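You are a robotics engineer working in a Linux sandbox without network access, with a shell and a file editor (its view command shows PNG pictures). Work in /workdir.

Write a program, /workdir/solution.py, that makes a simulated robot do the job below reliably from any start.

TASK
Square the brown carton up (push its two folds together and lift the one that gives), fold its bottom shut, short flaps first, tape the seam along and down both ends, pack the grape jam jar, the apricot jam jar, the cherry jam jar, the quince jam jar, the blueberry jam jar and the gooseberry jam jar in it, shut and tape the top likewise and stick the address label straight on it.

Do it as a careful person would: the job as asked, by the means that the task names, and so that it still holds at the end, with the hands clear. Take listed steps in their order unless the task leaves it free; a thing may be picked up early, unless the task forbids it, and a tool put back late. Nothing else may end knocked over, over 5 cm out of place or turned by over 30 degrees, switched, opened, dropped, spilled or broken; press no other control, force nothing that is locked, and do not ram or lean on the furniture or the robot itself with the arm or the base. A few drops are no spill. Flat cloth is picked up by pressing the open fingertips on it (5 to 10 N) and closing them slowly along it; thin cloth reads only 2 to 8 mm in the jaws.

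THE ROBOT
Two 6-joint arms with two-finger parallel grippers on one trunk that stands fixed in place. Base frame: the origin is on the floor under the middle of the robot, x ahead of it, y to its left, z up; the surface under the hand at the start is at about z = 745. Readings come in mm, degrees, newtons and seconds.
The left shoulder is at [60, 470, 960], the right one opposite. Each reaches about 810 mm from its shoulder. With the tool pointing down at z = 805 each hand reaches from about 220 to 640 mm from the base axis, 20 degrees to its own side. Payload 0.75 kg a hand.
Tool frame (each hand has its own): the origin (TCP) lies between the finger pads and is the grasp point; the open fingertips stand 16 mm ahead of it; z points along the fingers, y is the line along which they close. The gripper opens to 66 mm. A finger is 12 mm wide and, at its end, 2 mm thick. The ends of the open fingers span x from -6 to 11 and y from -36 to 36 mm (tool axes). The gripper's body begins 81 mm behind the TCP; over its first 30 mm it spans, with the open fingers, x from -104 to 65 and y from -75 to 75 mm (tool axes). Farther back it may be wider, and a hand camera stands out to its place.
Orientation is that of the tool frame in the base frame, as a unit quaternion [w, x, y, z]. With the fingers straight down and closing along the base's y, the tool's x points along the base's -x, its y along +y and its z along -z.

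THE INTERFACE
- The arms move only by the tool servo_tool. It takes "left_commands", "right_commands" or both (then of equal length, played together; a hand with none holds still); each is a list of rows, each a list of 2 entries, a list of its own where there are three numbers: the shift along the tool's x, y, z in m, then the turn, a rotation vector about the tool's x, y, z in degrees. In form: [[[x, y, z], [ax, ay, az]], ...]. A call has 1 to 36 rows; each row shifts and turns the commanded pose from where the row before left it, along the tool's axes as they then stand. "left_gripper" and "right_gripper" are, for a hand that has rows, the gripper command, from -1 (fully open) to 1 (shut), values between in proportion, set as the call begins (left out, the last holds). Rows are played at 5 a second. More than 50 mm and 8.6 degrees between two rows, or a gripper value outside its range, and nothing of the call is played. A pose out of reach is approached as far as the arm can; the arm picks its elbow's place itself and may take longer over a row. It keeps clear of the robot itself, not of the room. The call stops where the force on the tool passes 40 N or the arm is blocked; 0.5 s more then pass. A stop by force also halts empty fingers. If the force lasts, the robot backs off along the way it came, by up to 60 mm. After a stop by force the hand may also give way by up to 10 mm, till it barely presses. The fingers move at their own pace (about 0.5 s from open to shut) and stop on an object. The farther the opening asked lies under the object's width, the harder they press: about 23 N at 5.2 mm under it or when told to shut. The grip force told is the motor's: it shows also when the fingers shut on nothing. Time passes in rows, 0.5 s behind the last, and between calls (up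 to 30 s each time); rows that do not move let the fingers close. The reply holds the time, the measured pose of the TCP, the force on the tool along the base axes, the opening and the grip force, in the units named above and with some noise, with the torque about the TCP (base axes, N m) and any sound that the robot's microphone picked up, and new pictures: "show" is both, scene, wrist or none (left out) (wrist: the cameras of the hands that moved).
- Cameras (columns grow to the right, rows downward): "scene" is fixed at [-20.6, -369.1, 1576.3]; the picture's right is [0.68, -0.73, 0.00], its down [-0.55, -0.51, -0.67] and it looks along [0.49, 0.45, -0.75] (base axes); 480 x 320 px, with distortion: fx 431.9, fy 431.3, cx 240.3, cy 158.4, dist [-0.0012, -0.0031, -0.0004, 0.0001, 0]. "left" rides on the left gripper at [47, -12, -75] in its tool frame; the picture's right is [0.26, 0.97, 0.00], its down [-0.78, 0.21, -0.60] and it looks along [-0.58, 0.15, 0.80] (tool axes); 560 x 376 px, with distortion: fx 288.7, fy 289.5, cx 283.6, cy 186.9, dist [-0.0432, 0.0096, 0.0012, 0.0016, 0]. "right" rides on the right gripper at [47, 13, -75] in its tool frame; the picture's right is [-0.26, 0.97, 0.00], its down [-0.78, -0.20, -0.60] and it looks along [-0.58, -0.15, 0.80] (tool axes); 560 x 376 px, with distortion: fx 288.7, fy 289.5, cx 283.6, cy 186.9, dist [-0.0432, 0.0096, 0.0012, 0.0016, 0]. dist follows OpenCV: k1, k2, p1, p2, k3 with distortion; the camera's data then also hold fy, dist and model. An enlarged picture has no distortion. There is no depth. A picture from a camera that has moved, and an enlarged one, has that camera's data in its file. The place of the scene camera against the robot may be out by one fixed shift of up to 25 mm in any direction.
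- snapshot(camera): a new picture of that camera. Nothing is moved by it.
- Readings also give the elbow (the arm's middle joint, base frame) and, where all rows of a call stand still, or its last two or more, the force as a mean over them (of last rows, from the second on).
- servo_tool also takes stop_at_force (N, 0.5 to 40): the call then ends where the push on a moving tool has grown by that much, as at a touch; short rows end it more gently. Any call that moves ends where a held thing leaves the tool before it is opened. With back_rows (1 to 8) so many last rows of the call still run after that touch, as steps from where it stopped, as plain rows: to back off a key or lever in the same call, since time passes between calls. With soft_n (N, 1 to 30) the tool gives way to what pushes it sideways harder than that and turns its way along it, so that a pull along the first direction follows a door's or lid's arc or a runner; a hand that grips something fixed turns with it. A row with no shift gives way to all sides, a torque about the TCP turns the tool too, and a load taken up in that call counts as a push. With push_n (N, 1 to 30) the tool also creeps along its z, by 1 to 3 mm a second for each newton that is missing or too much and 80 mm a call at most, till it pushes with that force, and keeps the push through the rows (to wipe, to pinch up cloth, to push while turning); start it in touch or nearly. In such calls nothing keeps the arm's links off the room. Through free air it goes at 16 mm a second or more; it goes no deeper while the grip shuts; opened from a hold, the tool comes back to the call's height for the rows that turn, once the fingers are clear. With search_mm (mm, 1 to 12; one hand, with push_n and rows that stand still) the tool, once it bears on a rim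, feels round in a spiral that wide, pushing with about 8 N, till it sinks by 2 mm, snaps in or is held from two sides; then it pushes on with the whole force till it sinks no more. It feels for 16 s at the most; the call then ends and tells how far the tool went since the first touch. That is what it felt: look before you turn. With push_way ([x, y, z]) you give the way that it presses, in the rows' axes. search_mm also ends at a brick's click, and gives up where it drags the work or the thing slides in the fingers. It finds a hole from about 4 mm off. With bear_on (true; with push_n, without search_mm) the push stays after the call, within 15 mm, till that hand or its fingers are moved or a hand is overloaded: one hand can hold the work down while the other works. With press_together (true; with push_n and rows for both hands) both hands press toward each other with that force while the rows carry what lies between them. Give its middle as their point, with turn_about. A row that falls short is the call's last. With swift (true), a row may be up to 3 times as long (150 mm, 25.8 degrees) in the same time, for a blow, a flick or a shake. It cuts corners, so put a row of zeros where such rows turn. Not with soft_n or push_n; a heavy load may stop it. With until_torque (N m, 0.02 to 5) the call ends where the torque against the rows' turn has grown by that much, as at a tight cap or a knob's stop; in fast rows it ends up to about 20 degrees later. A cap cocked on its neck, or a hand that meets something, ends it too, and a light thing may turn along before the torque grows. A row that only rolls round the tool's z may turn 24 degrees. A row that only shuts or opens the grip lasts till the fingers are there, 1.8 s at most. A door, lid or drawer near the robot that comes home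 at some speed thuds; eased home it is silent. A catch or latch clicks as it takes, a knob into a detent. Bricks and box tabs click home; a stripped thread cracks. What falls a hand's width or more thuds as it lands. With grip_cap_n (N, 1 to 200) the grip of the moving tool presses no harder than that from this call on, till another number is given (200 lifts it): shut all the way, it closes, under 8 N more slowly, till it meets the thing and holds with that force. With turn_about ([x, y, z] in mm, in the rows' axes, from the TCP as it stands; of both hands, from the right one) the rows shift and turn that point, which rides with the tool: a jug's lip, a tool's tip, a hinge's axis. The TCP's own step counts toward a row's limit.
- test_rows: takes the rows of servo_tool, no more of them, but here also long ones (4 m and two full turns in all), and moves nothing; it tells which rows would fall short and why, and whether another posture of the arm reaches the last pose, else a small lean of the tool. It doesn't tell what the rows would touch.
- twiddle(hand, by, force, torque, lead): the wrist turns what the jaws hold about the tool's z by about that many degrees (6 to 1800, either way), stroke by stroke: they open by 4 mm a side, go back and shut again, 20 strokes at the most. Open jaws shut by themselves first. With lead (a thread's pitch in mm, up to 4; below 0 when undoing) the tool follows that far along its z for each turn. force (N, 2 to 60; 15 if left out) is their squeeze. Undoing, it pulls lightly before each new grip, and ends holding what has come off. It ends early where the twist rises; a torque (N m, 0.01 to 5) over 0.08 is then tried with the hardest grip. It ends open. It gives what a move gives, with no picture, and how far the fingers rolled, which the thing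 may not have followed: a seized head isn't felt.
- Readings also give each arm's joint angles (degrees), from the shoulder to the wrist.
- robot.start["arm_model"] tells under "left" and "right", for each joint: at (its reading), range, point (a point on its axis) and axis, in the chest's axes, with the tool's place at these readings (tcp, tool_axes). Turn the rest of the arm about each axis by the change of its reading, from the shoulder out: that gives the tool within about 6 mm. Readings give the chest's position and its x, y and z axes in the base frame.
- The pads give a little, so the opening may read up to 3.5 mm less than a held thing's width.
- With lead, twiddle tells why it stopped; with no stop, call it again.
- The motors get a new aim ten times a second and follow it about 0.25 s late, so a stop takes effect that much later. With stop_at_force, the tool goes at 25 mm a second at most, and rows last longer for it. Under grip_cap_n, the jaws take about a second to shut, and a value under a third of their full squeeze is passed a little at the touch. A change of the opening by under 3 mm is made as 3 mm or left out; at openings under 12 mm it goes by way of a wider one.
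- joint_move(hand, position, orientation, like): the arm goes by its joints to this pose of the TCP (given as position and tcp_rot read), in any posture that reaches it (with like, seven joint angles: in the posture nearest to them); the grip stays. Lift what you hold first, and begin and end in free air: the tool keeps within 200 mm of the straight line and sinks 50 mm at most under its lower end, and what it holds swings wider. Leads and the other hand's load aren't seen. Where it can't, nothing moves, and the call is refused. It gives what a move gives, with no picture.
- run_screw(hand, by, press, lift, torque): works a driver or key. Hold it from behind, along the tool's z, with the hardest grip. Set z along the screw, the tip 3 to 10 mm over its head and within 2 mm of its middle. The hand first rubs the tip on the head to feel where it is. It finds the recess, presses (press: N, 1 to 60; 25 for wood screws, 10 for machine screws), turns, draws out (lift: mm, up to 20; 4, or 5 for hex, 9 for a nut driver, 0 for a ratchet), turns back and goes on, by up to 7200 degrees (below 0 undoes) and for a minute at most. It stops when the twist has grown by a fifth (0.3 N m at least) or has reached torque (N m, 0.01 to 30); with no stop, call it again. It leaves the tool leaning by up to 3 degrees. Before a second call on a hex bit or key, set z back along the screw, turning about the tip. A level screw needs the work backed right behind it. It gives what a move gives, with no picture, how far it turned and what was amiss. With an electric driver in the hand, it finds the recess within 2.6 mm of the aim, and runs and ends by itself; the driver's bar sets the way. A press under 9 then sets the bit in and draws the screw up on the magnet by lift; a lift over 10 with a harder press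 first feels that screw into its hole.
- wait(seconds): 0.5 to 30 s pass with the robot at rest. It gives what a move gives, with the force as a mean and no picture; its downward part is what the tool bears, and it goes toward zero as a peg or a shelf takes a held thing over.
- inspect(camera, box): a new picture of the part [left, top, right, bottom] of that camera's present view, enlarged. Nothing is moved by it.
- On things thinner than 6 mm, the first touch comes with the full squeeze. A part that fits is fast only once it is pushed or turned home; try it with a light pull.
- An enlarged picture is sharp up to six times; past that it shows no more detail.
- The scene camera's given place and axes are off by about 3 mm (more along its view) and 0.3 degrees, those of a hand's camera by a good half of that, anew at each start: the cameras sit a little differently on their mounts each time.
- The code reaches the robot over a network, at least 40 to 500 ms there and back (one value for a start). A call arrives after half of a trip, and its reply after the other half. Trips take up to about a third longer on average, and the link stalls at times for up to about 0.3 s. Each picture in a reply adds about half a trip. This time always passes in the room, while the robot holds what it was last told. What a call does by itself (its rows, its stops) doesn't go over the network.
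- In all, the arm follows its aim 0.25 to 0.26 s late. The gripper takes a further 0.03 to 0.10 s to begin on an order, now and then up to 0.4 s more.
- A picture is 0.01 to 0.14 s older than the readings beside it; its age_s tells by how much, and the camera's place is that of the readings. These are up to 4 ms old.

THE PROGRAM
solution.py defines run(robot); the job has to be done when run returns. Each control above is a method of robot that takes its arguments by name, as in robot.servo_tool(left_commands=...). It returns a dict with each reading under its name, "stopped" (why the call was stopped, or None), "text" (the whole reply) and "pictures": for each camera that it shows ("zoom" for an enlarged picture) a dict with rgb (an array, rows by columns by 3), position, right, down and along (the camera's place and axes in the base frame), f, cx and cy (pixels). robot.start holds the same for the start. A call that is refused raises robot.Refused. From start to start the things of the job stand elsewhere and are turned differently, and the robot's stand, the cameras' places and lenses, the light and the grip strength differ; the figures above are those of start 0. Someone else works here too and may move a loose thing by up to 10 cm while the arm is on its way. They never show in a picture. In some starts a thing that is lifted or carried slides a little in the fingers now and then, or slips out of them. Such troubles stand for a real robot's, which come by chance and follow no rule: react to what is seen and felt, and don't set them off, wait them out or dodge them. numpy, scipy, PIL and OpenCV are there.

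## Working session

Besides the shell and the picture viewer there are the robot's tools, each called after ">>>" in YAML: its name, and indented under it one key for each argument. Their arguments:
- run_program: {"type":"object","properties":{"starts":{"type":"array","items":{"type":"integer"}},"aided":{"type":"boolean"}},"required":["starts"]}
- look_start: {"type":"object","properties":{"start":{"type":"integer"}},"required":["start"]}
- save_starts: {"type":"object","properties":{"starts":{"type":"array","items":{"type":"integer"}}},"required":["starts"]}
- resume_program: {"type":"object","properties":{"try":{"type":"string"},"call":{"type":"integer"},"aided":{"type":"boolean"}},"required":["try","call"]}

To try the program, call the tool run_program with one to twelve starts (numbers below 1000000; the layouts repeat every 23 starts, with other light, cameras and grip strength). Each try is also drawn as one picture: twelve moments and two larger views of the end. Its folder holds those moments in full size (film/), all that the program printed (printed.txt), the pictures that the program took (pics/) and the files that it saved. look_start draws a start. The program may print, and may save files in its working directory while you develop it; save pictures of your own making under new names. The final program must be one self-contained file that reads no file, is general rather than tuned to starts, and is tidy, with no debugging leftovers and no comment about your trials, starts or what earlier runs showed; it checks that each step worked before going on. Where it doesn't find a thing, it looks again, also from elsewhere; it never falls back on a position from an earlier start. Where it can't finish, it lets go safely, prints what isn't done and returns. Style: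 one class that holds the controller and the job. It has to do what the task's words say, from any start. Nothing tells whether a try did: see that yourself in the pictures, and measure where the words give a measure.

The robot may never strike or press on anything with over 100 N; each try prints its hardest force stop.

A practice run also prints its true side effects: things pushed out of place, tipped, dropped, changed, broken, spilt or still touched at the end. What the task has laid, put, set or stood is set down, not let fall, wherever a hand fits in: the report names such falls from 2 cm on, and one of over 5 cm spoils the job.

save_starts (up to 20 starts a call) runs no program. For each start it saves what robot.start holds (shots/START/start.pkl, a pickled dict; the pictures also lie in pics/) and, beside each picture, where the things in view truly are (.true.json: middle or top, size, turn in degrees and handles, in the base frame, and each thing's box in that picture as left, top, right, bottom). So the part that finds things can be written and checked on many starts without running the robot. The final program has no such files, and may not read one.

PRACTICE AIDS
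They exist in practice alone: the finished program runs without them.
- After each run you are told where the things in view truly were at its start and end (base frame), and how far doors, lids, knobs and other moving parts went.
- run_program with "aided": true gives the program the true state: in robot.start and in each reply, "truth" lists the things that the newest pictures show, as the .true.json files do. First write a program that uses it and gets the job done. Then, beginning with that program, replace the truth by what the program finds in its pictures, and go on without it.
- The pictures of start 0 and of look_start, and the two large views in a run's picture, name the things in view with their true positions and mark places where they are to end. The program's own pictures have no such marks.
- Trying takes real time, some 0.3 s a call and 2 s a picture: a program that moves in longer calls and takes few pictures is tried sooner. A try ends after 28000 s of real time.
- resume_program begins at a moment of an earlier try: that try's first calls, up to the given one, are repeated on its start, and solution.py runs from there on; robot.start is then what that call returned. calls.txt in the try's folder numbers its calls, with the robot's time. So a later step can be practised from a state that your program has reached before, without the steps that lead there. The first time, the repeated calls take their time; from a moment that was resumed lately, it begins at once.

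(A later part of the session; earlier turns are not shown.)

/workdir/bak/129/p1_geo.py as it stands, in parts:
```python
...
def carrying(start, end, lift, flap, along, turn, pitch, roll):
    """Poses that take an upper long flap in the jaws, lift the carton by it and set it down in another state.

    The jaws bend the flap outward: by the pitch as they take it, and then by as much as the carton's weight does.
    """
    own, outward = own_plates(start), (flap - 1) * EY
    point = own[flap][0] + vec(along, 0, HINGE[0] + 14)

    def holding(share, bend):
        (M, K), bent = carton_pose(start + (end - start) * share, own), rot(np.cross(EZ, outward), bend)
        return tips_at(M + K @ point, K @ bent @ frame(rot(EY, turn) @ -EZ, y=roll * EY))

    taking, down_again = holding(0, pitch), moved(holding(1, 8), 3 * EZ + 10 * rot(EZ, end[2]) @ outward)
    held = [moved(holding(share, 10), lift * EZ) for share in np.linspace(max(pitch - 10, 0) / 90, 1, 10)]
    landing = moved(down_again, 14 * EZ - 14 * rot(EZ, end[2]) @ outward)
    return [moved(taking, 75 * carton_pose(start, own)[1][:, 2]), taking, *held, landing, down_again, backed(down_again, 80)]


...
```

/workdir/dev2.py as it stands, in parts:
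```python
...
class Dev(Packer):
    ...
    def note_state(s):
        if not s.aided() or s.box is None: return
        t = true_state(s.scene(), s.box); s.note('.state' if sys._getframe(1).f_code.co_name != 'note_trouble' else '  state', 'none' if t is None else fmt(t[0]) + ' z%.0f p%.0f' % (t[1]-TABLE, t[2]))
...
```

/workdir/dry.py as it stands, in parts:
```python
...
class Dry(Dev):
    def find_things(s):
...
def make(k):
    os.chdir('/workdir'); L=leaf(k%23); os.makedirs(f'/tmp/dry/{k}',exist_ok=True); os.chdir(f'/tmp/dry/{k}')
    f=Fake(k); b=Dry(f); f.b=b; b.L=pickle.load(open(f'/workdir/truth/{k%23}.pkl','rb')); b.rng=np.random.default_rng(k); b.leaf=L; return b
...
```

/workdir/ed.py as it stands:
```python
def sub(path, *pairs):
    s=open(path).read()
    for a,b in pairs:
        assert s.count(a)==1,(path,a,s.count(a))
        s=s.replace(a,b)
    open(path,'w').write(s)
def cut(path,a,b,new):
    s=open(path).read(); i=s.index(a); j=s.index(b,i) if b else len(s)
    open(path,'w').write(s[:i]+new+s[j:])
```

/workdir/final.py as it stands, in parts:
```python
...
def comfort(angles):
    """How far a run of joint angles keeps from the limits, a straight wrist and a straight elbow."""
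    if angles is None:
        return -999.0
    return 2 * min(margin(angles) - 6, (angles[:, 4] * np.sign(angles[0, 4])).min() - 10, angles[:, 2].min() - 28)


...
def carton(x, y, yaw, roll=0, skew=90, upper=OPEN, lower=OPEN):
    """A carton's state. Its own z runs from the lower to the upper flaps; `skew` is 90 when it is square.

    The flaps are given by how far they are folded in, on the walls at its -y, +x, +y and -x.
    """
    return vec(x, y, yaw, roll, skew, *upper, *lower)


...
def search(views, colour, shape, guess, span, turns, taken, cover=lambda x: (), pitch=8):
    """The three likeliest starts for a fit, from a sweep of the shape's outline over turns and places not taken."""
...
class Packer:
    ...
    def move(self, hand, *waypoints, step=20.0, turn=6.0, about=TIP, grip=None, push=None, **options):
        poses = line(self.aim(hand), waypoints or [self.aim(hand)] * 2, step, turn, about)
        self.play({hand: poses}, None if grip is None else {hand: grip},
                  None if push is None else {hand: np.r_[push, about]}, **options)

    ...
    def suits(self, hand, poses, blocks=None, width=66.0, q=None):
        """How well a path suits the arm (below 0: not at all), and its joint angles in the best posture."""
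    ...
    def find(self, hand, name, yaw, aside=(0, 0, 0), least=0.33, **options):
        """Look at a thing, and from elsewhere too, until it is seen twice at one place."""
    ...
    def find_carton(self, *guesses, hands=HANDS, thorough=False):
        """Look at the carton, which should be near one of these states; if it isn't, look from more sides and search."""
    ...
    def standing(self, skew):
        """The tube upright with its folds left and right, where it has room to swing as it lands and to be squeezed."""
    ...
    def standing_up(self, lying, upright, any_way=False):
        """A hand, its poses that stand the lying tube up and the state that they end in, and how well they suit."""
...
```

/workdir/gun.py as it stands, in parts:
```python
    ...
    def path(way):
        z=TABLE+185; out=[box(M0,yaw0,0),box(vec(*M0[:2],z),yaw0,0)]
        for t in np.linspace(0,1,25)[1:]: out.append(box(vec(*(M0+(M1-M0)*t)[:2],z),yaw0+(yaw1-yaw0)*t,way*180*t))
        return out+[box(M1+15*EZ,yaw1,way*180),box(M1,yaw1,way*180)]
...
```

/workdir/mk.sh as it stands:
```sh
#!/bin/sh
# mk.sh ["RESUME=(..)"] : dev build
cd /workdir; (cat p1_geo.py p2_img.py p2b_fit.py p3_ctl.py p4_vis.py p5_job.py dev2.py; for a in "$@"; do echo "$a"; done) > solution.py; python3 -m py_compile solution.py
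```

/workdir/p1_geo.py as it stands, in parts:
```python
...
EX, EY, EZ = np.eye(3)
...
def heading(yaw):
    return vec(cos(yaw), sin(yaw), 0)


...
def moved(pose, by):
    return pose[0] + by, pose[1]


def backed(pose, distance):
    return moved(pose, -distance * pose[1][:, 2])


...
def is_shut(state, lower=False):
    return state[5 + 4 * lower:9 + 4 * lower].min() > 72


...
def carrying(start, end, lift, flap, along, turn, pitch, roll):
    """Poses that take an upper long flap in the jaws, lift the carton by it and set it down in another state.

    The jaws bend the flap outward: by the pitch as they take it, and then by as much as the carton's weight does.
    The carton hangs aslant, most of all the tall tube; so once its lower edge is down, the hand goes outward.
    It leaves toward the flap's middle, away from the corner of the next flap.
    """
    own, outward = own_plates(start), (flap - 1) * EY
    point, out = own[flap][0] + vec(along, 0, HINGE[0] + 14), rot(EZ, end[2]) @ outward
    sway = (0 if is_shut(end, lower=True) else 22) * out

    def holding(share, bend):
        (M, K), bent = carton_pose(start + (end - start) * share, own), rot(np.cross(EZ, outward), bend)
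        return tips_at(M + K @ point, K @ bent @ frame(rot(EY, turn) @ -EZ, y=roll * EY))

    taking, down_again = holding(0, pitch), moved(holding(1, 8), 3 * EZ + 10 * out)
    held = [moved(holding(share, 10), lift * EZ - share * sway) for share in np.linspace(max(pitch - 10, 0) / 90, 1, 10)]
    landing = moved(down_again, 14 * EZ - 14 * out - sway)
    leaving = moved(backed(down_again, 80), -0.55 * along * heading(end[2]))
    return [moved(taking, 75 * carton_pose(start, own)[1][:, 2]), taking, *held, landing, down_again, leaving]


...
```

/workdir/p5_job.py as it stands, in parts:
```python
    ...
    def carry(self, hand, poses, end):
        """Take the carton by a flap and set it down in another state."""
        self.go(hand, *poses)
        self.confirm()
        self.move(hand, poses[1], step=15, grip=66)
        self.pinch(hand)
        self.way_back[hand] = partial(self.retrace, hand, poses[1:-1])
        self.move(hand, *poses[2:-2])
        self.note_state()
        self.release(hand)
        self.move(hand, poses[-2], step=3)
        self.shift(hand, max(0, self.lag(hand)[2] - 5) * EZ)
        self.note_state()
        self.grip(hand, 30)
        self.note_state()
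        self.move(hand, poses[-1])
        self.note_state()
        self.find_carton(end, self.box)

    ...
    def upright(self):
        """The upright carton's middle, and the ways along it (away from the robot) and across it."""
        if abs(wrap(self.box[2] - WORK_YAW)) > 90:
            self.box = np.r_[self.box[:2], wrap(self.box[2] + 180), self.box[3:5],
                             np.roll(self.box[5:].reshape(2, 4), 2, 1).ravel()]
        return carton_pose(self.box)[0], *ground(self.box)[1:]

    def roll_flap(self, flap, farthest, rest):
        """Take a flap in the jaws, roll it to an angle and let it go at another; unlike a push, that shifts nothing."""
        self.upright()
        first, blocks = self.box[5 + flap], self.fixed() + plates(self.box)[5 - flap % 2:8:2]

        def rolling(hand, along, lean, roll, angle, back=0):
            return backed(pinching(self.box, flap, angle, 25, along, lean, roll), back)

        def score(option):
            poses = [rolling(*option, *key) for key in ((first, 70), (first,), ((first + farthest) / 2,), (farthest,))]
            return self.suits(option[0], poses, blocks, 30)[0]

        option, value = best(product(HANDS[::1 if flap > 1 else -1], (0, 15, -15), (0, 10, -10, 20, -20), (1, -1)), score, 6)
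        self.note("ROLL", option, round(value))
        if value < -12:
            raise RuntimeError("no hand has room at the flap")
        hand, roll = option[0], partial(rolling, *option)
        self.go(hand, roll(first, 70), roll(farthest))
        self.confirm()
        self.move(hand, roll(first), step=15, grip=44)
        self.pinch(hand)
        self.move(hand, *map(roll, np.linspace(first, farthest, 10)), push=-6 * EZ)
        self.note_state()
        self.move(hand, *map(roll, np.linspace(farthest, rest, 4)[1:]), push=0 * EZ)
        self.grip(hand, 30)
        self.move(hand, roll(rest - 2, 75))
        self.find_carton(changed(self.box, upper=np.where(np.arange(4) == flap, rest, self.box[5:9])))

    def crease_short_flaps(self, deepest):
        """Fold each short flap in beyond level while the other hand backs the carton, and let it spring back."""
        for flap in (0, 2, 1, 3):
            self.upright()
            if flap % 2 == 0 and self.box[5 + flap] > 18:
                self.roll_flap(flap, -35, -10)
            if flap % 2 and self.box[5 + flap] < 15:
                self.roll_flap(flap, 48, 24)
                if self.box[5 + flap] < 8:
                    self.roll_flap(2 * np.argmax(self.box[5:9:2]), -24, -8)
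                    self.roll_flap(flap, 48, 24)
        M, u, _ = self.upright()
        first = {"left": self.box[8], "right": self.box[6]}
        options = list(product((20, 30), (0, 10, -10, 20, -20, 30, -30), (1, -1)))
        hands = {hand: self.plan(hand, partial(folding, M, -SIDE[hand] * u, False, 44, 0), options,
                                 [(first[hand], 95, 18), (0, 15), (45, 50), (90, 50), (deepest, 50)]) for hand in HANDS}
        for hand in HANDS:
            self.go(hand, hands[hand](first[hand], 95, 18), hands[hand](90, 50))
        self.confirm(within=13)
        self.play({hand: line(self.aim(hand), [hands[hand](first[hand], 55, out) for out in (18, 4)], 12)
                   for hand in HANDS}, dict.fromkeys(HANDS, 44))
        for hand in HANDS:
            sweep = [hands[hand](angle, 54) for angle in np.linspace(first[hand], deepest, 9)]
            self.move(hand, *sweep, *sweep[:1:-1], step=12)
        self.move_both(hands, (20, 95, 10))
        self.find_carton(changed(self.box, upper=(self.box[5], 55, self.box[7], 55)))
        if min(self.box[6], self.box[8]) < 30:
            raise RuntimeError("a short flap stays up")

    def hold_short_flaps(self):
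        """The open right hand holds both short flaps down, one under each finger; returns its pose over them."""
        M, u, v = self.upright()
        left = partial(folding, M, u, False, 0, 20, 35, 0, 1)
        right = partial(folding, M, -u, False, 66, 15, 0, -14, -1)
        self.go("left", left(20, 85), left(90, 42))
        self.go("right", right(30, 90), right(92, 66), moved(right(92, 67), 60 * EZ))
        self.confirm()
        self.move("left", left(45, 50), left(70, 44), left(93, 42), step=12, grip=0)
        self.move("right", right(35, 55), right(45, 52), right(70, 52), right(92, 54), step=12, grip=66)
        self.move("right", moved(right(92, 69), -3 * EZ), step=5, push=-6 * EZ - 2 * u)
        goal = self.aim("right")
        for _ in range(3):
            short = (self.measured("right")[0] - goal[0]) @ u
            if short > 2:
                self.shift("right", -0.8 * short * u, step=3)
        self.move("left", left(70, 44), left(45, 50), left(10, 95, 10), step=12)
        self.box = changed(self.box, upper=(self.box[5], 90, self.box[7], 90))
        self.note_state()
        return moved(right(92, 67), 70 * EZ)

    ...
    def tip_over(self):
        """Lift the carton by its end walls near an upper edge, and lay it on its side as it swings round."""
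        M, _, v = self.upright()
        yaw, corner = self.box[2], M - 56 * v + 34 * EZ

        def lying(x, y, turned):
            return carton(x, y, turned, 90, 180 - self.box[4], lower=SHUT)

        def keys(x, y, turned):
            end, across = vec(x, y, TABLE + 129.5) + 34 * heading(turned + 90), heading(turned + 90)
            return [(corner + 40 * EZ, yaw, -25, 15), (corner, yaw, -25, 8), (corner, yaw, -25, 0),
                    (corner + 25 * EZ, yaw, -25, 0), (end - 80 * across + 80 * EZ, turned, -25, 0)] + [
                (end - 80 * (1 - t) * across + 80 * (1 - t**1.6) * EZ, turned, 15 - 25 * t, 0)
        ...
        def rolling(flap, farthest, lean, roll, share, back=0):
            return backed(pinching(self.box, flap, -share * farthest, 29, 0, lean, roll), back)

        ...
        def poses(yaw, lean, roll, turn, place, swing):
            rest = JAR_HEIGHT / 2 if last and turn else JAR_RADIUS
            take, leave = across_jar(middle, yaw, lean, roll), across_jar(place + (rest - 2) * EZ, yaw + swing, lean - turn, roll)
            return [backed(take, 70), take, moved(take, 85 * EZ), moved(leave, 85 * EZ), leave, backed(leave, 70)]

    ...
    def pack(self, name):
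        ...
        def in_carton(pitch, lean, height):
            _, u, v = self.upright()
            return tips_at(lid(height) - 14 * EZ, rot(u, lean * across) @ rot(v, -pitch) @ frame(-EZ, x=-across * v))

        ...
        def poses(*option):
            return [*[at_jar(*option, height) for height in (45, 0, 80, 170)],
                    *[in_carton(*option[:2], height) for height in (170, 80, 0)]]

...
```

```bash
cd /workdir && cat > /tmp/t.py <<'E'
import sys; sys.path.insert(0,'/workdir')
from dry import *
import glob,re
def one(k):
    b=make(k); b.find_things()
    Ls=[]
    for f in sorted(glob.glob('/workdir/runs/1[012][0-9]_start*/log.txt')):
        if int(re.search(r'start(\d+)',f)[1])%23!=k: continue
        L=[l for l in open(f) if l.startswith(('  BOX','STAND'))]
        for a,c in zip(L,L[1:]):
            if c.startswith('STAND'):
                w=a.split(); Ls.append((carton(float(w[1]),float(w[2]),float(w[3][1:]),90,float(w[5][1:])),c.split()[-1])); break
    out=[]
    for lying,was in Ls[-2:]:
        up=b.standing(lying[4]); (h,P,end),v=b.standing_up(lying,up)
        v2=b.suits(h,P[:-1])[0]
        if v<10:
            ang=b.suits(h,P)[1]
            out.append(f'{k} {lying[:5].round()} up {up[:3].round()} was {was} now {v:.0f} without exit {v2:.0f} comfort {comfort(ang):.0f} exitq {ang[-1].round()}')
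    return '\n'.join(out)
from multiprocessing import Pool
with Pool(2) as p:
    for r in p.imap(one,range(23)):
        if r: print(r,flush=True)
E
python3 /tmp/t.py; grep -vE "^\." /tmp/dry/6/log.txt | head -12 | cut -c1-160
```

```text
1 [354.  56.   4.  90.  37.] up [360.  50.  75.] was 12 now 3 without exit 3 comfort 3 exitq [68. 39. 40. -6. 85. -8.]
1 [350.  55.   4.  90.  40.] up [360.  50.  74.] was 14 now 7 without exit 7 comfort 7 exitq [69. 39. 40. -6. 85. -6.]
2 [359.  72.   2.  90.  39.] up [345.  40.  84.] was 12 now 9 without exit 9 comfort 9 exitq [ 68.  30.  56.  -3.  78. -17.]
2 [355.  53.   4.  90.  37.] up [345.  40.  85.] was 15 now 10 without exit 10 comfort 14 exitq [ 68.  30.  56.  -3.  78. -18.]
3 [393. -43. -17.  90.  39.] up [360.  20.  74.] was 4 now 4 without exit 4 comfort 4 exitq [67. 32. 52. -6. 80. -7.]
4 [353.  57.   1.  90.  35.] up [345.  55.  76.] was 22 now 6 without exit 6 comfort 6 exitq [70. 39. 40. -6. 85. -8.]
4 [352.  64.   2.  90.  38.] up [345.  55.  74.] was 18 now 8 without exit 8 comfort 8 exitq [70. 39. 41. -7. 85. -6.]
5 [352. -13.   6.  90.  36.] up [365. -55.  57.] was 7 now 5 without exit 5 comfort 48 exitq [ 65.  21.  70. -10.  75.   8.]
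5 [352. -10.   6.  90.  36.] up [365. -55.  57.] was 6 now 5 without exit 5 comfort 48 exitq [ 65.  21.  70. -10.  75.   8.]
6 [350.  25.   6.  90.  40.] up [360.  70.  74.] was 10 now -20 without exit -20 comfort -20 exitq [70. 49. 22. -7. 94. -6.]
6 [353.  11.   6.  90.  38.] up [360.  70.  74.] was 5 now -17 without exit -17 comfort -17 exitq [69. 49. 21. -6. 94. -8.]
8 [351.  80.   4.  90.  37.] up [360.  50.  75.] was 4 now -8 without exit -8 comfort -8 exitq [68. 39. 40. -6. 85. -8.]
8 [354.  66.   4.  90.  36.] up [360.  50.  75.] was 13 now -3 without exit -3 comfort -3 exitq [68. 39. 40. -6. 85. -8.]
11 [357.  61.  14.  90.  40.] up [345.  45.  84.] was 21 now 7 without exit 7 comfort 7 exitq [ 69.  31.  54.  -4.  78. -16.]
11 [358.  60.  14.  90.  41.] up [345.  45.  83.] was 15 now 9 without exit 9 comfort 9 exitq [ 69.  31.  54.  -4.  78. -15.]
18 [354.  48.   5.  90.  37.] up [360.  50.  75.] was 7 now 5 without exit 5 comfort 5 exitq [68. 39. 40. -6. 85. -8.]
18 [355.  22.  11.  90.  38.] up [360.  50.  74.] was 5 now 2 without exit 2 comfort 13 exitq [69. 39. 40. -6. 85. -7.]
FLAT [388.7  62.6 -70.4  90.    2.1]
```

```bash
cd /workdir && python3 - <<'E'
from ed import *
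sub('p1_geo.py',("lift * EZ - share * sway)","lift * EZ)"),('''    sway = (0 if is_shut(end, lower=True) else 22) * out
''',''),("landing = moved(down_again, 14 * EZ - 14 * out - sway)","landing = moved(down_again, 14 * EZ - (14 if is_shut(end, lower=True) else 36) * out)"))
sub('p5_job.py',('''        M, u, v = self.upright()
        left = partial(folding, M, u, False, 0, 20''','''        M, u, _ = self.upright()
        left = partial(folding, M, u, False, 0, 20'''),('''        M, u, v = self.upright()

        def pushing(''','''        M, _, v = self.upright()

        def pushing('''),('''        M, u, v = self.upright()
        self.find("right", "label"''','''        _, u, v = self.upright()
        self.find("right", "label"'''),('''        def rolling(hand, along, lean, roll, angle, back=0):''','''        def rolling(along, lean, roll, angle, back=0):'''),("poses = [rolling(*option, *key) for key in ((first, 70)","poses = [rolling(*option[1:], *key) for key in ((first, 70)"),("option[0], partial(rolling, *option)","option[0], partial(rolling, *option[1:])"))
E
./mk.sh "MAXTROUBLE=14"; python3 /tmp/t.py; diff <(sed -n '/^def carrying/,/^def folding/p' bak/129/p1_geo.py) <(sed -n '/^def carrying/,/^def folding/p' p1_geo.py)
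```

```text
2 [355.  53.   4.  90.  37.] up [345.  40.  85.] was 15 now 10 without exit 10 comfort 26 exitq [ 68.  30.  56.  -3.  78. -18.]
3 [393. -43. -17.  90.  39.] up [360.  20.  74.] was 4 now 4 without exit 4 comfort 4 exitq [67. 32. 52. -6. 80. -7.]
5 [352. -13.   6.  90.  36.] up [365. -55.  57.] was 7 now 5 without exit 5 comfort 48 exitq [ 65.  21.  70. -10.  75.   8.]
5 [352. -10.   6.  90.  36.] up [365. -55.  57.] was 6 now 5 without exit 5 comfort 48 exitq [ 65.  21.  70. -10.  75.   8.]
6 [350.  25.   6.  90.  40.] up [360.  70.  74.] was 10 now -12 without exit -5 comfort -12 exitq [70. 49. 22. -7. 94. -6.]
6 [353.  11.   6.  90.  38.] up [360.  70.  74.] was 5 now -14 without exit -2 comfort -14 exitq [69. 49. 21. -6. 94. -8.]
8 [351.  80.   4.  90.  37.] up [360.  50.  75.] was 4 now 4 without exit 4 comfort 4 exitq [68. 39. 40. -6. 85. -8.]
8 [354.  66.   4.  90.  36.] up [360.  50.  75.] was 13 now 7 without exit 7 comfort 8 exitq [68. 39. 40. -6. 85. -8.]
18 [355.  22.  11.  90.  38.] up [360.  50.  74.] was 5 now 2 without exit 2 comfort 21 exitq [69. 39. 40. -6. 85. -7.]
4a5,6
>     The carton hangs aslant, most of all the tall tube; so once its lower edge is down, the hand goes outward.
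>     It leaves toward the flap's middle, away from the corner of the next flap.
7c9
<     point = own[flap][0] + vec(along, 0, HINGE[0] + 14)
---
>     point, out = own[flap][0] + vec(along, 0, HINGE[0] + 14), rot(EZ, end[2]) @ outward
13c15
<     taking, down_again = holding(0, pitch), moved(holding(1, 8), 3 * EZ + 10 * rot(EZ, end[2]) @ outward)
---
>     taking, down_again = holding(0, pitch), moved(holding(1, 8), 3 * EZ + 10 * out)
15,16c17,19
<     landing = moved(down_again, 14 * EZ - 14 * rot(EZ, end[2]) @ outward)
<     return [moved(taking, 75 * carton_pose(start, own)[1][:, 2]), taking, *held, landing, down_again, backed(down_again, 80)]
---
>     landing = moved(down_again, 14 * EZ - (14 if is_shut(end, lower=True) else 36) * out)
>     leaving = moved(backed(down_again, 80), -0.55 * along * heading(end[2]))
>     return [moved(taking, 75 * carton_pose(start, own)[1][:, 2]), taking, *held, landing, down_again, leaving]
```

```bash
cd /workdir && python3 - <<'E'
from ed import *
sub('p1_geo.py',("(14 if is_shut(end, lower=True) else 36) * out)","14 * out)"),("-0.55 * along * heading(end[2])","-0.28 * along * heading(end[2])"),
('''    The carton hangs aslant, most of all the tall tube; so once its lower edge is down, the hand goes outward.
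    It leaves toward the flap's middle, away from the corner of the next flap.
''','''    They leave toward the flap's middle, or a finger would catch on the corner of the next flap.
'''))
sub('p5_job.py',('''        self.move(hand, poses[-1])
        self.note_state()
        self.find_carton(end, self.box)''','''        self.move(hand, backed(poses[-1], -68), poses[-1], step=12)
        self.note_state()
        self.find_carton(end, self.box)'''))
E
./mk.sh "MAXTROUBLE=14"; python3 /tmp/t.py
```

```text
2 [355.  53.   4.  90.  37.] up [345.  40.  85.] was 15 now 10 without exit 10 comfort 26 exitq [ 67.  25.  64.  -3.  74. -18.]
3 [393. -43. -17.  90.  39.] up [360.  20.  74.] was 4 now 4 without exit 4 comfort 4 exitq [67. 27. 60. -6. 77. -7.]
5 [352. -13.   6.  90.  36.] up [365. -55.  57.] was 7 now 5 without exit 5 comfort 48 exitq [ 65.  17.  77. -10.  73.   9.]
5 [352. -10.   6.  90.  36.] up [365. -55.  57.] was 6 now 5 without exit 5 comfort 48 exitq [ 65.  17.  77. -10.  73.   9.]
6 [350.  25.   6.  90.  40.] up [360.  70.  74.] was 10 now -5 without exit -5 comfort -5 exitq [69. 38. 42. -7. 84. -6.]
6 [353.  11.   6.  90.  38.] up [360.  70.  74.] was 5 now -2 without exit -2 comfort -2 exitq [69. 38. 42. -6. 84. -7.]
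8 [351.  80.   4.  90.  37.] up [360.  50.  75.] was 4 now 4 without exit 4 comfort 4 exitq [68. 32. 52. -6. 80. -8.]
8 [354.  66.   4.  90.  36.] up [360.  50.  75.] was 13 now 7 without exit 7 comfort 8 exitq [68. 32. 52. -6. 80. -8.]
18 [355.  22.  11.  90.  38.] up [360.  50.  74.] was 5 now 2 without exit 2 comfort 21 exitq [68. 32. 52. -6. 80. -7.]
```

>>> run_program:
  starts: [253,254,255,258,259,261,263,268,269,270,273,275]

```text
start 253: the program ran to its end; ended at 1294 s after 671 calls; force stops 0; side effects: none; picture: runs/136_start253/film.png
truly, at the start (base frame, mm): brown carton middle [335.0, 33.0, 747.0], turned 10.0 degrees; grape jam jar middle [436.0, 412.0, 783.0], turned -159.0 degrees; brown carton inside top [342.0, -8.0, 818.0], turned 10.0 degrees; apricot jam jar middle [348.0, 392.0, 783.0], turned 179.0 degrees; cherry jam jar middle [455.0, 327.0, 783.0], turned -147.0 degrees; quince jam jar middle [368.0, 306.0, 783.0], turned -172.0 degrees; blueberry jam jar middle [475.0, 241.0, 783.0], turned -167.0 degrees; gooseberry jam jar middle [387.0, 221.0, 783.0], turned -155.0 degrees; address label middle [489.0, -284.0, 820.0], turned -91.0 degrees; brown carton left wall middle [305.0, 28.0, 753.0], turned to 2.0 degrees (shut 90.0, open 0.0); brown carton left bottom flap middle [319.0, -51.0, 753.0], turned to 0.0 degrees (shut 90.0, open 0.0); brown carton front bottom flap middle [350.0, -49.0, 747.0], turned to 0.0 degrees (shut 90.0, open 0.0); brown carton left top flap middle [291.0, 107.0, 753.0], turned to 0.0 degrees (shut 90.0, open 0.0); brown carton front top flap middle [320.0, 116.0, 747.0], turned to 0.0 degrees (shut 90.0, open 0.0); brown carton back wall middle [472.0, 59.0, 756.0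], turned to 178.0 degrees (shut 90.0, open 0.0); brown carton back bottom flap middle [487.0, -24.0, 756.0], turned to 0.0 degrees (shut 90.0, open 0.0)
truly, at the end (base frame, mm): brown carton middle [376.0, 78.0, 795.0], turned -36.0 degrees; address label middle [309.0, 7.0, 845.0], turned -128.0 degrees; brown carton left top flap middle [278.0, 59.0, 839.0], turned to 89.9 degrees (shut 90.0, open 0.0); brown carton front top flap middle [355.0, 49.0, 843.0], turned to 90.2 degrees (shut 90.0, open 0.0); brown carton left wall middle [249.0, 81.0, 795.0], turned to 91.6 degrees (shut 90.0, open 0.0); jam jar board middle [412.0, 316.0, 750.0], turned -167.0 degrees; brown carton back top flap middle [309.0, -7.0, 843.0], turned to 90.2 degrees (shut 90.0, open 0.0); brown carton right top flap middle [386.0, -17.0, 839.0], turned to 89.9 degrees (shut 90.0, open 0.0); red tape gun middle [385.0, -463.0, 774.0], turned -8.0 degrees; label feeder middle [515.0, -284.0, 782.0], turned -91.0 degrees; brown carton back wall middle [288.0, -36.0, 795.0], turned to 88.4 degrees (shut 90.0, open 0.0); brown carton right wall middle [414.0, -39.0, 795.0], turned to 91.6 degrees (shut 90.0, open 0.0)
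truly, parts that move: brown carton left wall turns from 90 (shut) to 0 (open) degrees: 2 at the start, 2 to 135 on the way, 91.6 at the end; brown carton left bottom flap turns from 90 (shut) to 0 (open) degrees: 0 at the start, -0.6 to 98 on the way, 89.7 at the end; brown carton front bottom flap turns from 90 (shut) to 0 (open) degrees: 0 at the start, -6 to 90.3 on the way, 90 at the end; brown carton left top flap turns from 90 (shut) to 0 (open) degrees: 0 at the start, -43.6 to 90 on the way, 89.9 at the end; brown carton front top flap turns from 90 (shut) to 0 (open) degrees: 0 at the start, -23.1 to 90.3 on the way, 90.2 at the end; brown carton back wall turns from 90 (shut) to 0 (open) degrees: 178 at the start, 45 to 178 on the way, 88.4 at the end; brown carton back bottom flap turns from 90 (shut) to 0 (open) degrees: 0 at the start, -12 to 90.3 on the way, 90 at the end; brown carton back top flap turns from 90 (shut) to 0 (open) degrees: 0 at the start, -4.9 to 90.3 on the way, 90.2 at the end
The parcel is done.

start 254: the program ran to its end; ended at 1545 s after 707 calls; force stops 0; side effects: none; picture: runs/136_start254/film.png
truly, at the start (base frame, mm): grape jam jar middle [573.0, 439.0, 783.0], turned 136.0 degrees; brown carton inside top [314.0, -72.0, 818.0], turned 11.0 degrees; apricot jam jar middle [517.0, 510.0, 783.0], turned 114.0 degrees; cherry jam jar middle [504.0, 385.0, 783.0], turned 148.0 degrees; quince jam jar middle [448.0, 455.0, 783.0], turned 123.0 degrees; blueberry jam jar middle [435.0, 330.0, 783.0], turned 128.0 degrees; gooseberry jam jar middle [379.0, 400.0, 783.0], turned 140.0 degrees; address label middle [441.0, -212.0, 820.0], turned -96.0 degrees; brown carton left wall middle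 [276.0, -36.0, 753.0], turned to 2.0 degrees (shut 90.0, open 0.0); brown carton back wall middle [443.0, -5.0, 756.0], turned to 178.0 degrees (shut 90.0, open 0.0); brown carton front top flap middle [290.0, 52.0, 747.0], turned to 0.0 degrees (shut 90.0, open 0.0); brown carton left top flap middle [262.0, 43.0, 753.0], turned to 0.0 degrees (shut 90.0, open 0.0); brown carton back top flap middle [428.0, 78.0, 756.0], turned to 0.0 degrees (shut 90.0, open 0.0); brown carton front bottom flap middle [321.0, -113.0, 747.0], turned to 0.0 degrees (shut 90.0, open 0.0); brown carton left bottom flap middle [291.0, -115.0, 753.0], turned to 0.0 degrees (shut 90.0, open 0.0); brown carton back bottom flap middle [459.0, -87.0, 756.0], turned to 0.0 degrees (shut 90.0, open 0.0)
truly, at the end (base frame, mm): brown carton middle [383.0, 61.0, 795.0], turned -36.0 degrees; address label middle [318.0, -10.0, 845.0], turned -127.0 degrees; brown carton left top flap middle [285.0, 42.0, 839.0], turned to 89.9 degrees (shut 90.0, open 0.0); brown carton front top flap middle [362.0, 32.0, 843.0], turned to 90.2 degrees (shut 90.0, open 0.0); brown carton back top flap middle [316.0, -24.0, 843.0], turned to 90.2 degrees (shut 90.0, open 0.0); label feeder middle [467.0, -215.0, 782.0], turned -96.0 degrees; brown carton right top flap middle [393.0, -34.0, 839.0], turned to 89.9 degrees (shut 90.0, open 0.0); red tape gun middle [411.0, -425.0, 774.0], turned 8.0 degrees; brown carton left wall middle [256.0, 64.0, 795.0], turned to 91.4 degrees (shut 90.0, open 0.0); brown carton back wall middle [295.0, -53.0, 795.0], turned to 88.6 degrees (shut 90.0, open 0.0); brown carton right wall middle [421.0, -56.0, 795.0], turned to 91.4 degrees (shut 90.0, open 0.0); jam jar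 board middle [476.0, 420.0, 750.0], turned 129.0 degrees
truly, parts that move: brown carton left wall turns from 90 (shut) to 0 (open) degrees: 2 at the start, 2 to 135 on the way, 91.4 at the end; brown carton back wall turns from 90 (shut) to 0 (open) degrees: 178 at the start, 45 to 178 on the way, 88.6 at the end; brown carton front top flap turns from 90 (shut) to 0 (open) degrees: 0 at the start, -23 to 90.3 on the way, 90.2 at the end; brown carton left top flap turns from 90 (shut) to 0 (open) degrees: 0 at the start, -44.1 to 90 on the way, 89.9 at the end; brown carton back top flap turns from 90 (shut) to 0 (open) degrees: 0 at the start, 0 to 90.3 on the way, 90.2 at the end; brown carton front bottom flap turns from 90 (shut) to 0 (open) degrees: 0 at the start, -5.3 to 90.4 on the way, 90 at the end; brown carton left bottom flap turns from 90 (shut) to 0 (open) degrees: 0 at the start, -2.3 to 98.1 on the way, 89.7 at the end; brown carton back bottom flap turns from 90 (shut) to 0 (open) degrees: 0 at the start, -14.9 to 90.3 on the way, 90 at the end
Trouble: stopped in row 6 (left hand): the held thing left the tool; the commanded pose is now the measured one
The parcel is done.

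start 255: the program ran to its end; ended at 1539 s after 703 calls; force stops 0; side effects: none; picture: runs/136_start255/film.png
truly, at the start (base frame, mm): grape jam jar middle [389.0, 363.0, 783.0], turned -61.0 degrees; brown carton inside top [304.0, -100.0, 818.0], turned 1.0 degrees; apricot jam jar middle [422.0, 279.0, 783.0], turned -83.0 degrees; cherry jam jar middle [471.0, 395.0, 783.0], turned -49.0 degrees; quince jam jar middle [504.0, 311.0, 783.0], turned -74.0 degrees; blueberry jam jar middle [553.0, 427.0, 783.0], turned -69.0 degrees; gooseberry jam jar middle [586.0, 343.0, 783.0], turned -57.0 degrees; address label middle [406.0, -248.0, 820.0], turned -79.0 degrees; brown carton front top flap middle [301.0, 26.0, 747.0], turned to 0.0 degrees (shut 90.0, open 0.0); brown carton left top flap middle [271.0, 22.0, 753.0], turned to 0.0 degrees (shut 90.0, open 0.0); brown carton back top flap middle [441.0, 29.0, 756.0], turned to 0.0 degrees (shut 90.0, open 0.0); brown carton left wall middle [273.0, -58.0, 753.0], turned to 2.0 degrees (shut 90.0, open 0.0); brown carton back wall middle [443.0, -55.0, 756.0], turned to 178.0 degrees (shut 90.0, open 0.0); brown carton right top flap middle [471.0, 26.0, 749.0], turned to -0.0 degrees (shut 90.0, open 0.0); brown carton front bottom flap middle [305.0, -141.0, 747.0], turned to 0.0 degrees (shut 90.0, open 0.0); brown carton left bottom flap middle [275.0, -138.0, 753.0], turned to 0.0 degrees (shut 90.0, open 0.0)
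truly, at the end (base frame, mm): brown carton middle [293.0, -45.0, 795.0], turned 145.0 degrees; address label middle [316.0, -3.0, 845.0], turned -126.0 degrees; label feeder middle [431.0, -243.0, 782.0], turned -79.0 degrees; brown carton right top flap middle [282.0, 50.0, 839.0], turned to 89.9 degrees (shut 90.0, open 0.0); brown carton back top flap middle [359.0, 41.0, 843.0], turned to 90.2 degrees (shut 90.0, open 0.0); brown carton front top flap middle [314.0, -16.0, 843.0], turned to 90.2 degrees (shut 90.0, open 0.0); brown carton right wall middle [253.0, 71.0, 795.0], turned to 91.5 degrees (shut 90.0, open 0.0); brown carton left top flap middle [391.0, -25.0, 839.0], turned to 89.9 degrees (shut 90.0, open 0.0); brown carton back wall middle [379.0, 70.0, 795.0], turned to 88.5 degrees (shut 90.0, open 0.0); red tape gun middle [399.0, -478.0, 774.0], turned -5.0 degrees; jam jar board middle [488.0, 353.0, 750.0], turned -69.0 degrees; brown carton left wall middle [420.0, -46.0, 795.0], turned to 91.5 degrees (shut 90.0, open 0.0)
truly, parts that move: brown carton front top flap turns from 90 (shut) to 0 (open) degrees: 0 at the start, 0 to 90.3 on the way, 90.2 at the end; brown carton left top flap turns from 90 (shut) to 0 (open) degrees: 0 at the start, -52.9 to 93.4 on the way, 89.9 at the end; brown carton back top flap turns from 90 (shut) to 0 (open) degrees: 0 at the start, -23 to 90.3 on the way, 90.2 at the end; brown carton left wall turns from 90 (shut) to 0 (open) degrees: 2 at the start, 2 to 135 on the way, 91.5 at the end; brown carton back wall turns from 90 (shut) to 0 (open) degrees: 178 at the start, 45 to 178 on the way, 88.5 at the end; brown carton right top flap turns from 90 (shut) to 0 (open) degrees: -0 at the start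, -43.6 to 90 on the way, 89.9 at the end; brown carton front bottom flap turns from 90 (shut) to 0 (open) degrees: 0 at the start, -2.1 to 90.3 on the way, 90 at the end; brown carton left bottom flap turns from 90 (shut) to 0 (open) degrees: 0 at the start, -1.6 to 94.4 on the way, 89.7 at the end
The parcel is done.

start 258: the program ran to its end; ended at 1612 s after 853 calls; force stops 7, the hardest at 40 N; side effects: none; picture: runs/136_start258/film.png
truly, at the start (base frame, mm): grape jam jar middle [246.0, 241.0, 783.0], turned -63.0 degrees; brown carton inside top [295.0, -126.0, 818.0], turned -3.0 degrees; apricot jam jar middle [274.0, 156.0, 783.0], turned -85.0 degrees; cherry jam jar middle [329.0, 269.0, 783.0], turned -51.0 degrees; quince jam jar middle [358.0, 184.0, 783.0], turned -76.0 degrees; blueberry jam jar middle [412.0, 297.0, 783.0], turned -71.0 degrees; gooseberry jam jar middle [441.0, 212.0, 783.0], turned -59.0 degrees; address label middle [411.0, -288.0, 820.0], turned -122.0 degrees; jam jar board middle [343.0, 227.0, 750.0], turned -71.0 degrees; brown carton left top flap middle [272.0, -2.0, 753.0], turned to 0.0 degrees (shut 90.0, open 0.0); brown carton left wall middle [268.0, -82.0, 753.0], turned to 2.0 degrees (shut 90.0, open 0.0); brown carton front top flap middle [303.0, 0.0, 747.0], turned to 0.0 degrees (shut 90.0, open 0.0); brown carton left bottom flap middle [263.0, -162.0, 753.0], turned to 0.0 degrees (shut 90.0, open 0.0); brown carton front bottom flap middle [293.0, -167.0, 747.0], turned to 0.0 degrees (shut 90.0, open 0.0); brown carton back top flap middle [442.0, -8.0, 756.0], turned to 0.0 degrees (shut 90.0, open 0.0); brown carton back wall middle [437.0, -92.0, 756.0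], turned to 178.0 degrees (shut 90.0, open 0.0)
truly, at the end (base frame, mm): brown carton middle [409.0, 29.0, 795.0], turned -38.0 degrees; grape jam jar middle [391.0, -84.0, 781.0], turned -62.0 degrees; brown carton inside top [365.0, -28.0, 753.0], turned -38.0 degrees; apricot jam jar middle [274.0, 156.0, 783.0], turned -85.0 degrees; cherry jam jar middle [329.0, 269.0, 783.0], turned -51.0 degrees; quince jam jar middle [358.0, 184.0, 783.0], turned -76.0 degrees; blueberry jam jar middle [412.0, 298.0, 783.0], turned -71.0 degrees; gooseberry jam jar middle [441.0, 212.0, 783.0], turned -59.0 degrees; address label middle [411.0, -288.0, 820.0], turned -122.0 degrees; brown carton back top flap middle [316.0, -80.0, 879.0], turned to 1.1 degrees (shut 90.0, open 0.0); brown carton left top flap middle [272.0, 45.0, 873.0], turned to -19.7 degrees (shut 90.0, open 0.0); brown carton right top flap middle [450.0, -94.0, 873.0], turned to -16.3 degrees (shut 90.0, open 0.0); label feeder middle [433.0, -301.0, 782.0], turned -122.0 degrees; brown carton front top flap middle [412.0, 34.0, 878.0], turned to -9.0 degrees (shut 90.0, open 0.0); jam jar board middle [343.0, 227.0, 750.0], turned -71.0 degrees; brown carton back wall middle [315.0, -80.0, 795.0], turned to 87.4 degrees (shut 90.0, open 0.0)
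truly, parts that move: brown carton left top flap turns from 90 (shut) to 0 (open) degrees: 0 at the start, -44.2 to 1.3 on the way, -19.7 at the end; brown carton left wall turns from 90 (shut) to 0 (open) degrees: 2 at the start, 2 to 135 on the way, 92.6 at the end; brown carton front top flap turns from 90 (shut) to 0 (open) degrees: 0 at the start, -23.6 to 1 on the way, -9 at the end; brown carton left bottom flap turns from 90 (shut) to 0 (open) degrees: 0 at the start, -0.8 to 100.7 on the way, 89.7 at the end; brown carton front bottom flap turns from 90 (shut) to 0 (open) degrees: 0 at the start, -4.4 to 90.3 on the way, 90 at the end; brown carton back top flap turns from 90 (shut) to 0 (open) degrees: 0 at the start, -1.6 to 1.6 on the way, 1.1 at the end; brown carton back wall turns from 90 (shut) to 0 (open) degrees: 178 at the start, 45 to 178 on the way, 87.4 at the end; brown carton right top flap turns from 90 (shut) to 0 (open) degrees: -0 at the start, -53.4 to 1.4 on the way, -16.3 at the end
Trouble: the carton isn't to be seen
Trouble: the carton isn't to be seen
Trouble: the carton isn't to be seen
Trouble: the carton isn't to be seen
Trouble: stopped in row 4 (left hand): the held thing left the tool; the commanded pose is now the measured one
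Trouble: stopped in row 6 (left hand): the force on the tool passed its limit at 40 N (the readings are from after the stop); the commanded pose is now the measured one
Trouble: stopped in row 6 (left hand): the force on the tool passed its limit at 40 N (the readings are from after the stop); the commanded pose is now the measured one
Trouble: stopped in row 6 (left hand): the force on the tool passed its limit at 40 N (the readings are from after the stop); the commanded pose is now the measured one
Trouble: stopped in row 5 (left hand): the force on the tool passed its limit at 40 N (the readings are from after the stop); the commanded pose is now the measured one
Trouble: stopped in row 6 (left hand): the force on the tool passed its limit at 40 N (the readings are from after the stop); the commanded pose is now the measured one
Trouble: stopped in row 5 (left hand): the force on the tool passed its limit at 40 N (the readings are from after the stop); the commanded pose is now the measured one
Trouble: stopped in row 6 (left hand): the force on the tool passed its limit at 40 N (the readings are from after the stop); the commanded pose is now the measured one
Not done: packing the apricot jam jar; packing the cherry jam jar; packing the quince jam jar; packing the blueberry jam jar; packing the gooseberry jam jar; shutting and taping its top; sticking the label on

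start 259: the program ran to its end; ended at 1754 s after 730 calls; force stops 0; side effects: none; picture: runs/136_start259/film.png
truly, at the start (base frame, mm): brown carton middle [362.0, 123.0, 747.0], turned -70.0 degrees; grape jam jar middle [487.0, 352.0, 783.0], turned 67.0 degrees; brown carton inside top [323.0, 109.0, 818.0], turned -70.0 degrees; apricot jam jar middle [533.0, 429.0, 783.0], turned 45.0 degrees; cherry jam jar middle [411.0, 397.0, 783.0], turned 79.0 degrees; quince jam jar middle [457.0, 474.0, 783.0], turned 54.0 degrees; blueberry jam jar middle [336.0, 442.0, 783.0], turned 59.0 degrees; gooseberry jam jar middle [382.0, 519.0, 783.0], turned 71.0 degrees; address label middle [466.0, -175.0, 820.0], turned -91.0 degrees; brown carton back bottom flap middle [330.0, -37.0, 756.0], turned to 0.0 degrees (shut 90.0, open 0.0); brown carton back wall middle [409.0, -9.0, 756.0], turned to 178.0 degrees (shut 90.0, open 0.0); brown carton front bottom flap middle [283.0, 95.0, 747.0], turned to 0.0 degrees (shut 90.0, open 0.0); brown carton left bottom flap middle [277.0, 125.0, 753.0], turned to 0.0 degrees (shut 90.0, open 0.0); brown carton back top flap middle [488.0, 20.0, 756.0], turned to 0.0 degrees (shut 90.0, open 0.0); brown carton left wall middle [352.0, 152.0, 753.0], turned to 2.0 degrees (shut 90.0, open 0.0); brown carton front top flap middle [441.0, 151.0, 747.0], turned to 0.0 degrees (shut 90.0, open 0.0)
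truly, at the end (base frame, mm): brown carton middle [378.0, 63.0, 795.0], turned -37.0 degrees; address label middle [313.0, -10.0, 845.0], turned -127.0 degrees; red tape gun middle [405.0, -321.0, 774.0], turned 3.0 degrees; brown carton left top flap middle [280.0, 45.0, 839.0], turned to 89.9 degrees (shut 90.0, open 0.0); brown carton back top flap middle [311.0, -22.0, 843.0], turned to 90.2 degrees (shut 90.0, open 0.0); brown carton front top flap middle [357.0, 35.0, 843.0], turned to 90.2 degrees (shut 90.0, open 0.0); brown carton right top flap middle [387.0, -32.0, 839.0], turned to 89.9 degrees (shut 90.0, open 0.0); brown carton left wall middle [252.0, 67.0, 795.0], turned to 91.1 degrees (shut 90.0, open 0.0); brown carton back wall middle [290.0, -50.0, 795.0], turned to 88.9 degrees (shut 90.0, open 0.0); label feeder middle [492.0, -175.0, 782.0], turned -91.0 degrees; jam jar board middle [434.0, 436.0, 750.0], turned 59.0 degrees; brown carton right wall middle [416.0, -54.0, 795.0], turned to 91.1 degrees (shut 90.0, open 0.0)
truly, parts that move: brown carton back bottom flap turns from 90 (shut) to 0 (open) degrees: 0 at the start, -15.3 to 90.3 on the way, 90 at the end; brown carton back wall turns from 90 (shut) to 0 (open) degrees: 178 at the start, 45 to 178 on the way, 88.9 at the end; brown carton front bottom flap turns from 90 (shut) to 0 (open) degrees: 0 at the start, -5.1 to 90.3 on the way, 90 at the end; brown carton left bottom flap turns from 90 (shut) to 0 (open) degrees: 0 at the start, -2.4 to 90 on the way, 89.7 at the end; brown carton back top flap turns from 90 (shut) to 0 (open) degrees: 0 at the start, -0.6 to 90.3 on the way, 90.2 at the end; brown carton left wall turns from 90 (shut) to 0 (open) degrees: 2 at the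 start, 2 to 135 on the way, 91.1 at the end; brown carton front top flap turns from 90 (shut) to 0 (open) degrees: 0 at the start, -22.8 to 90.3 on the way, 90.2 at the end; brown carton left top flap turns from 90 (shut) to 0 (open) degrees: 0 at the start, -43.5 to 90 on the way, 89.9 at the end
Trouble: the cherry isn't where it was
The parcel is done.

start 261: the program ran to its end; ended at 1503 s after 688 calls; force stops 0; side effects: none; picture: runs/136_start261/film.png
truly, at the start (base frame, mm): grape jam jar middle [435.0, 336.0, 783.0], turned 14.0 degrees; brown carton inside top [320.0, 14.0, 818.0], turned -2.0 degrees; apricot jam jar middle [524.0, 345.0, 783.0], turned -8.0 degrees; cherry jam jar middle [425.0, 423.0, 783.0], turned 26.0 degrees; quince jam jar middle [515.0, 433.0, 783.0], turned 1.0 degrees; blueberry jam jar middle [416.0, 511.0, 783.0], turned 6.0 degrees; gooseberry jam jar middle [505.0, 520.0, 783.0], turned 18.0 degrees; address label middle [421.0, -208.0, 820.0], turned -81.0 degrees; brown carton left bottom flap middle [289.0, -23.0, 753.0], turned to 0.0 degrees (shut 90.0, open 0.0); brown carton front bottom flap middle [319.0, -28.0, 747.0], turned to 0.0 degrees (shut 90.0, open 0.0); brown carton left wall middle [291.0, 57.0, 753.0], turned to 2.0 degrees (shut 90.0, open 0.0); brown carton back bottom flap middle [459.0, -32.0, 756.0], turned to 0.0 degrees (shut 90.0, open 0.0); brown carton back wall middle [461.0, 52.0, 756.0], turned to 178.0 degrees (shut 90.0, open 0.0); brown carton left top flap middle [294.0, 137.0, 753.0], turned to 0.0 degrees (shut 90.0, open 0.0); brown carton front top flap middle [324.0, 140.0, 747.0], turned to 0.0 degrees (shut 90.0, open 0.0); brown carton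 back top flap middle [464.0, 136.0, 756.0], turned to 0.0 degrees (shut 90.0, open 0.0)
truly, at the end (base frame, mm): brown carton middle [368.0, 77.0, 795.0], turned -34.0 degrees; address label middle [303.0, -1.0, 845.0], turned -128.0 degrees; brown carton left top flap middle [271.0, 55.0, 839.0], turned to 89.9 degrees (shut 90.0, open 0.0); brown carton front top flap middle [348.0, 47.0, 843.0], turned to 90.2 degrees (shut 90.0, open 0.0); label feeder middle [447.0, -204.0, 782.0], turned -81.0 degrees; brown carton back top flap middle [304.0, -10.0, 843.0], turned to 90.2 degrees (shut 90.0, open 0.0); brown carton left wall middle [242.0, 75.0, 795.0], turned to 91.7 degrees (shut 90.0, open 0.0); red tape gun middle [389.0, -428.0, 774.0], turned -16.0 degrees; brown carton right top flap middle [382.0, -17.0, 839.0], turned to 89.9 degrees (shut 90.0, open 0.0); brown carton back wall middle [285.0, -40.0, 795.0], turned to 88.3 degrees (shut 90.0, open 0.0); brown carton right wall middle [411.0, -38.0, 795.0], turned to 91.7 degrees (shut 90.0, open 0.0); jam jar board middle [470.0, 428.0, 750.0], turned 6.0 degrees
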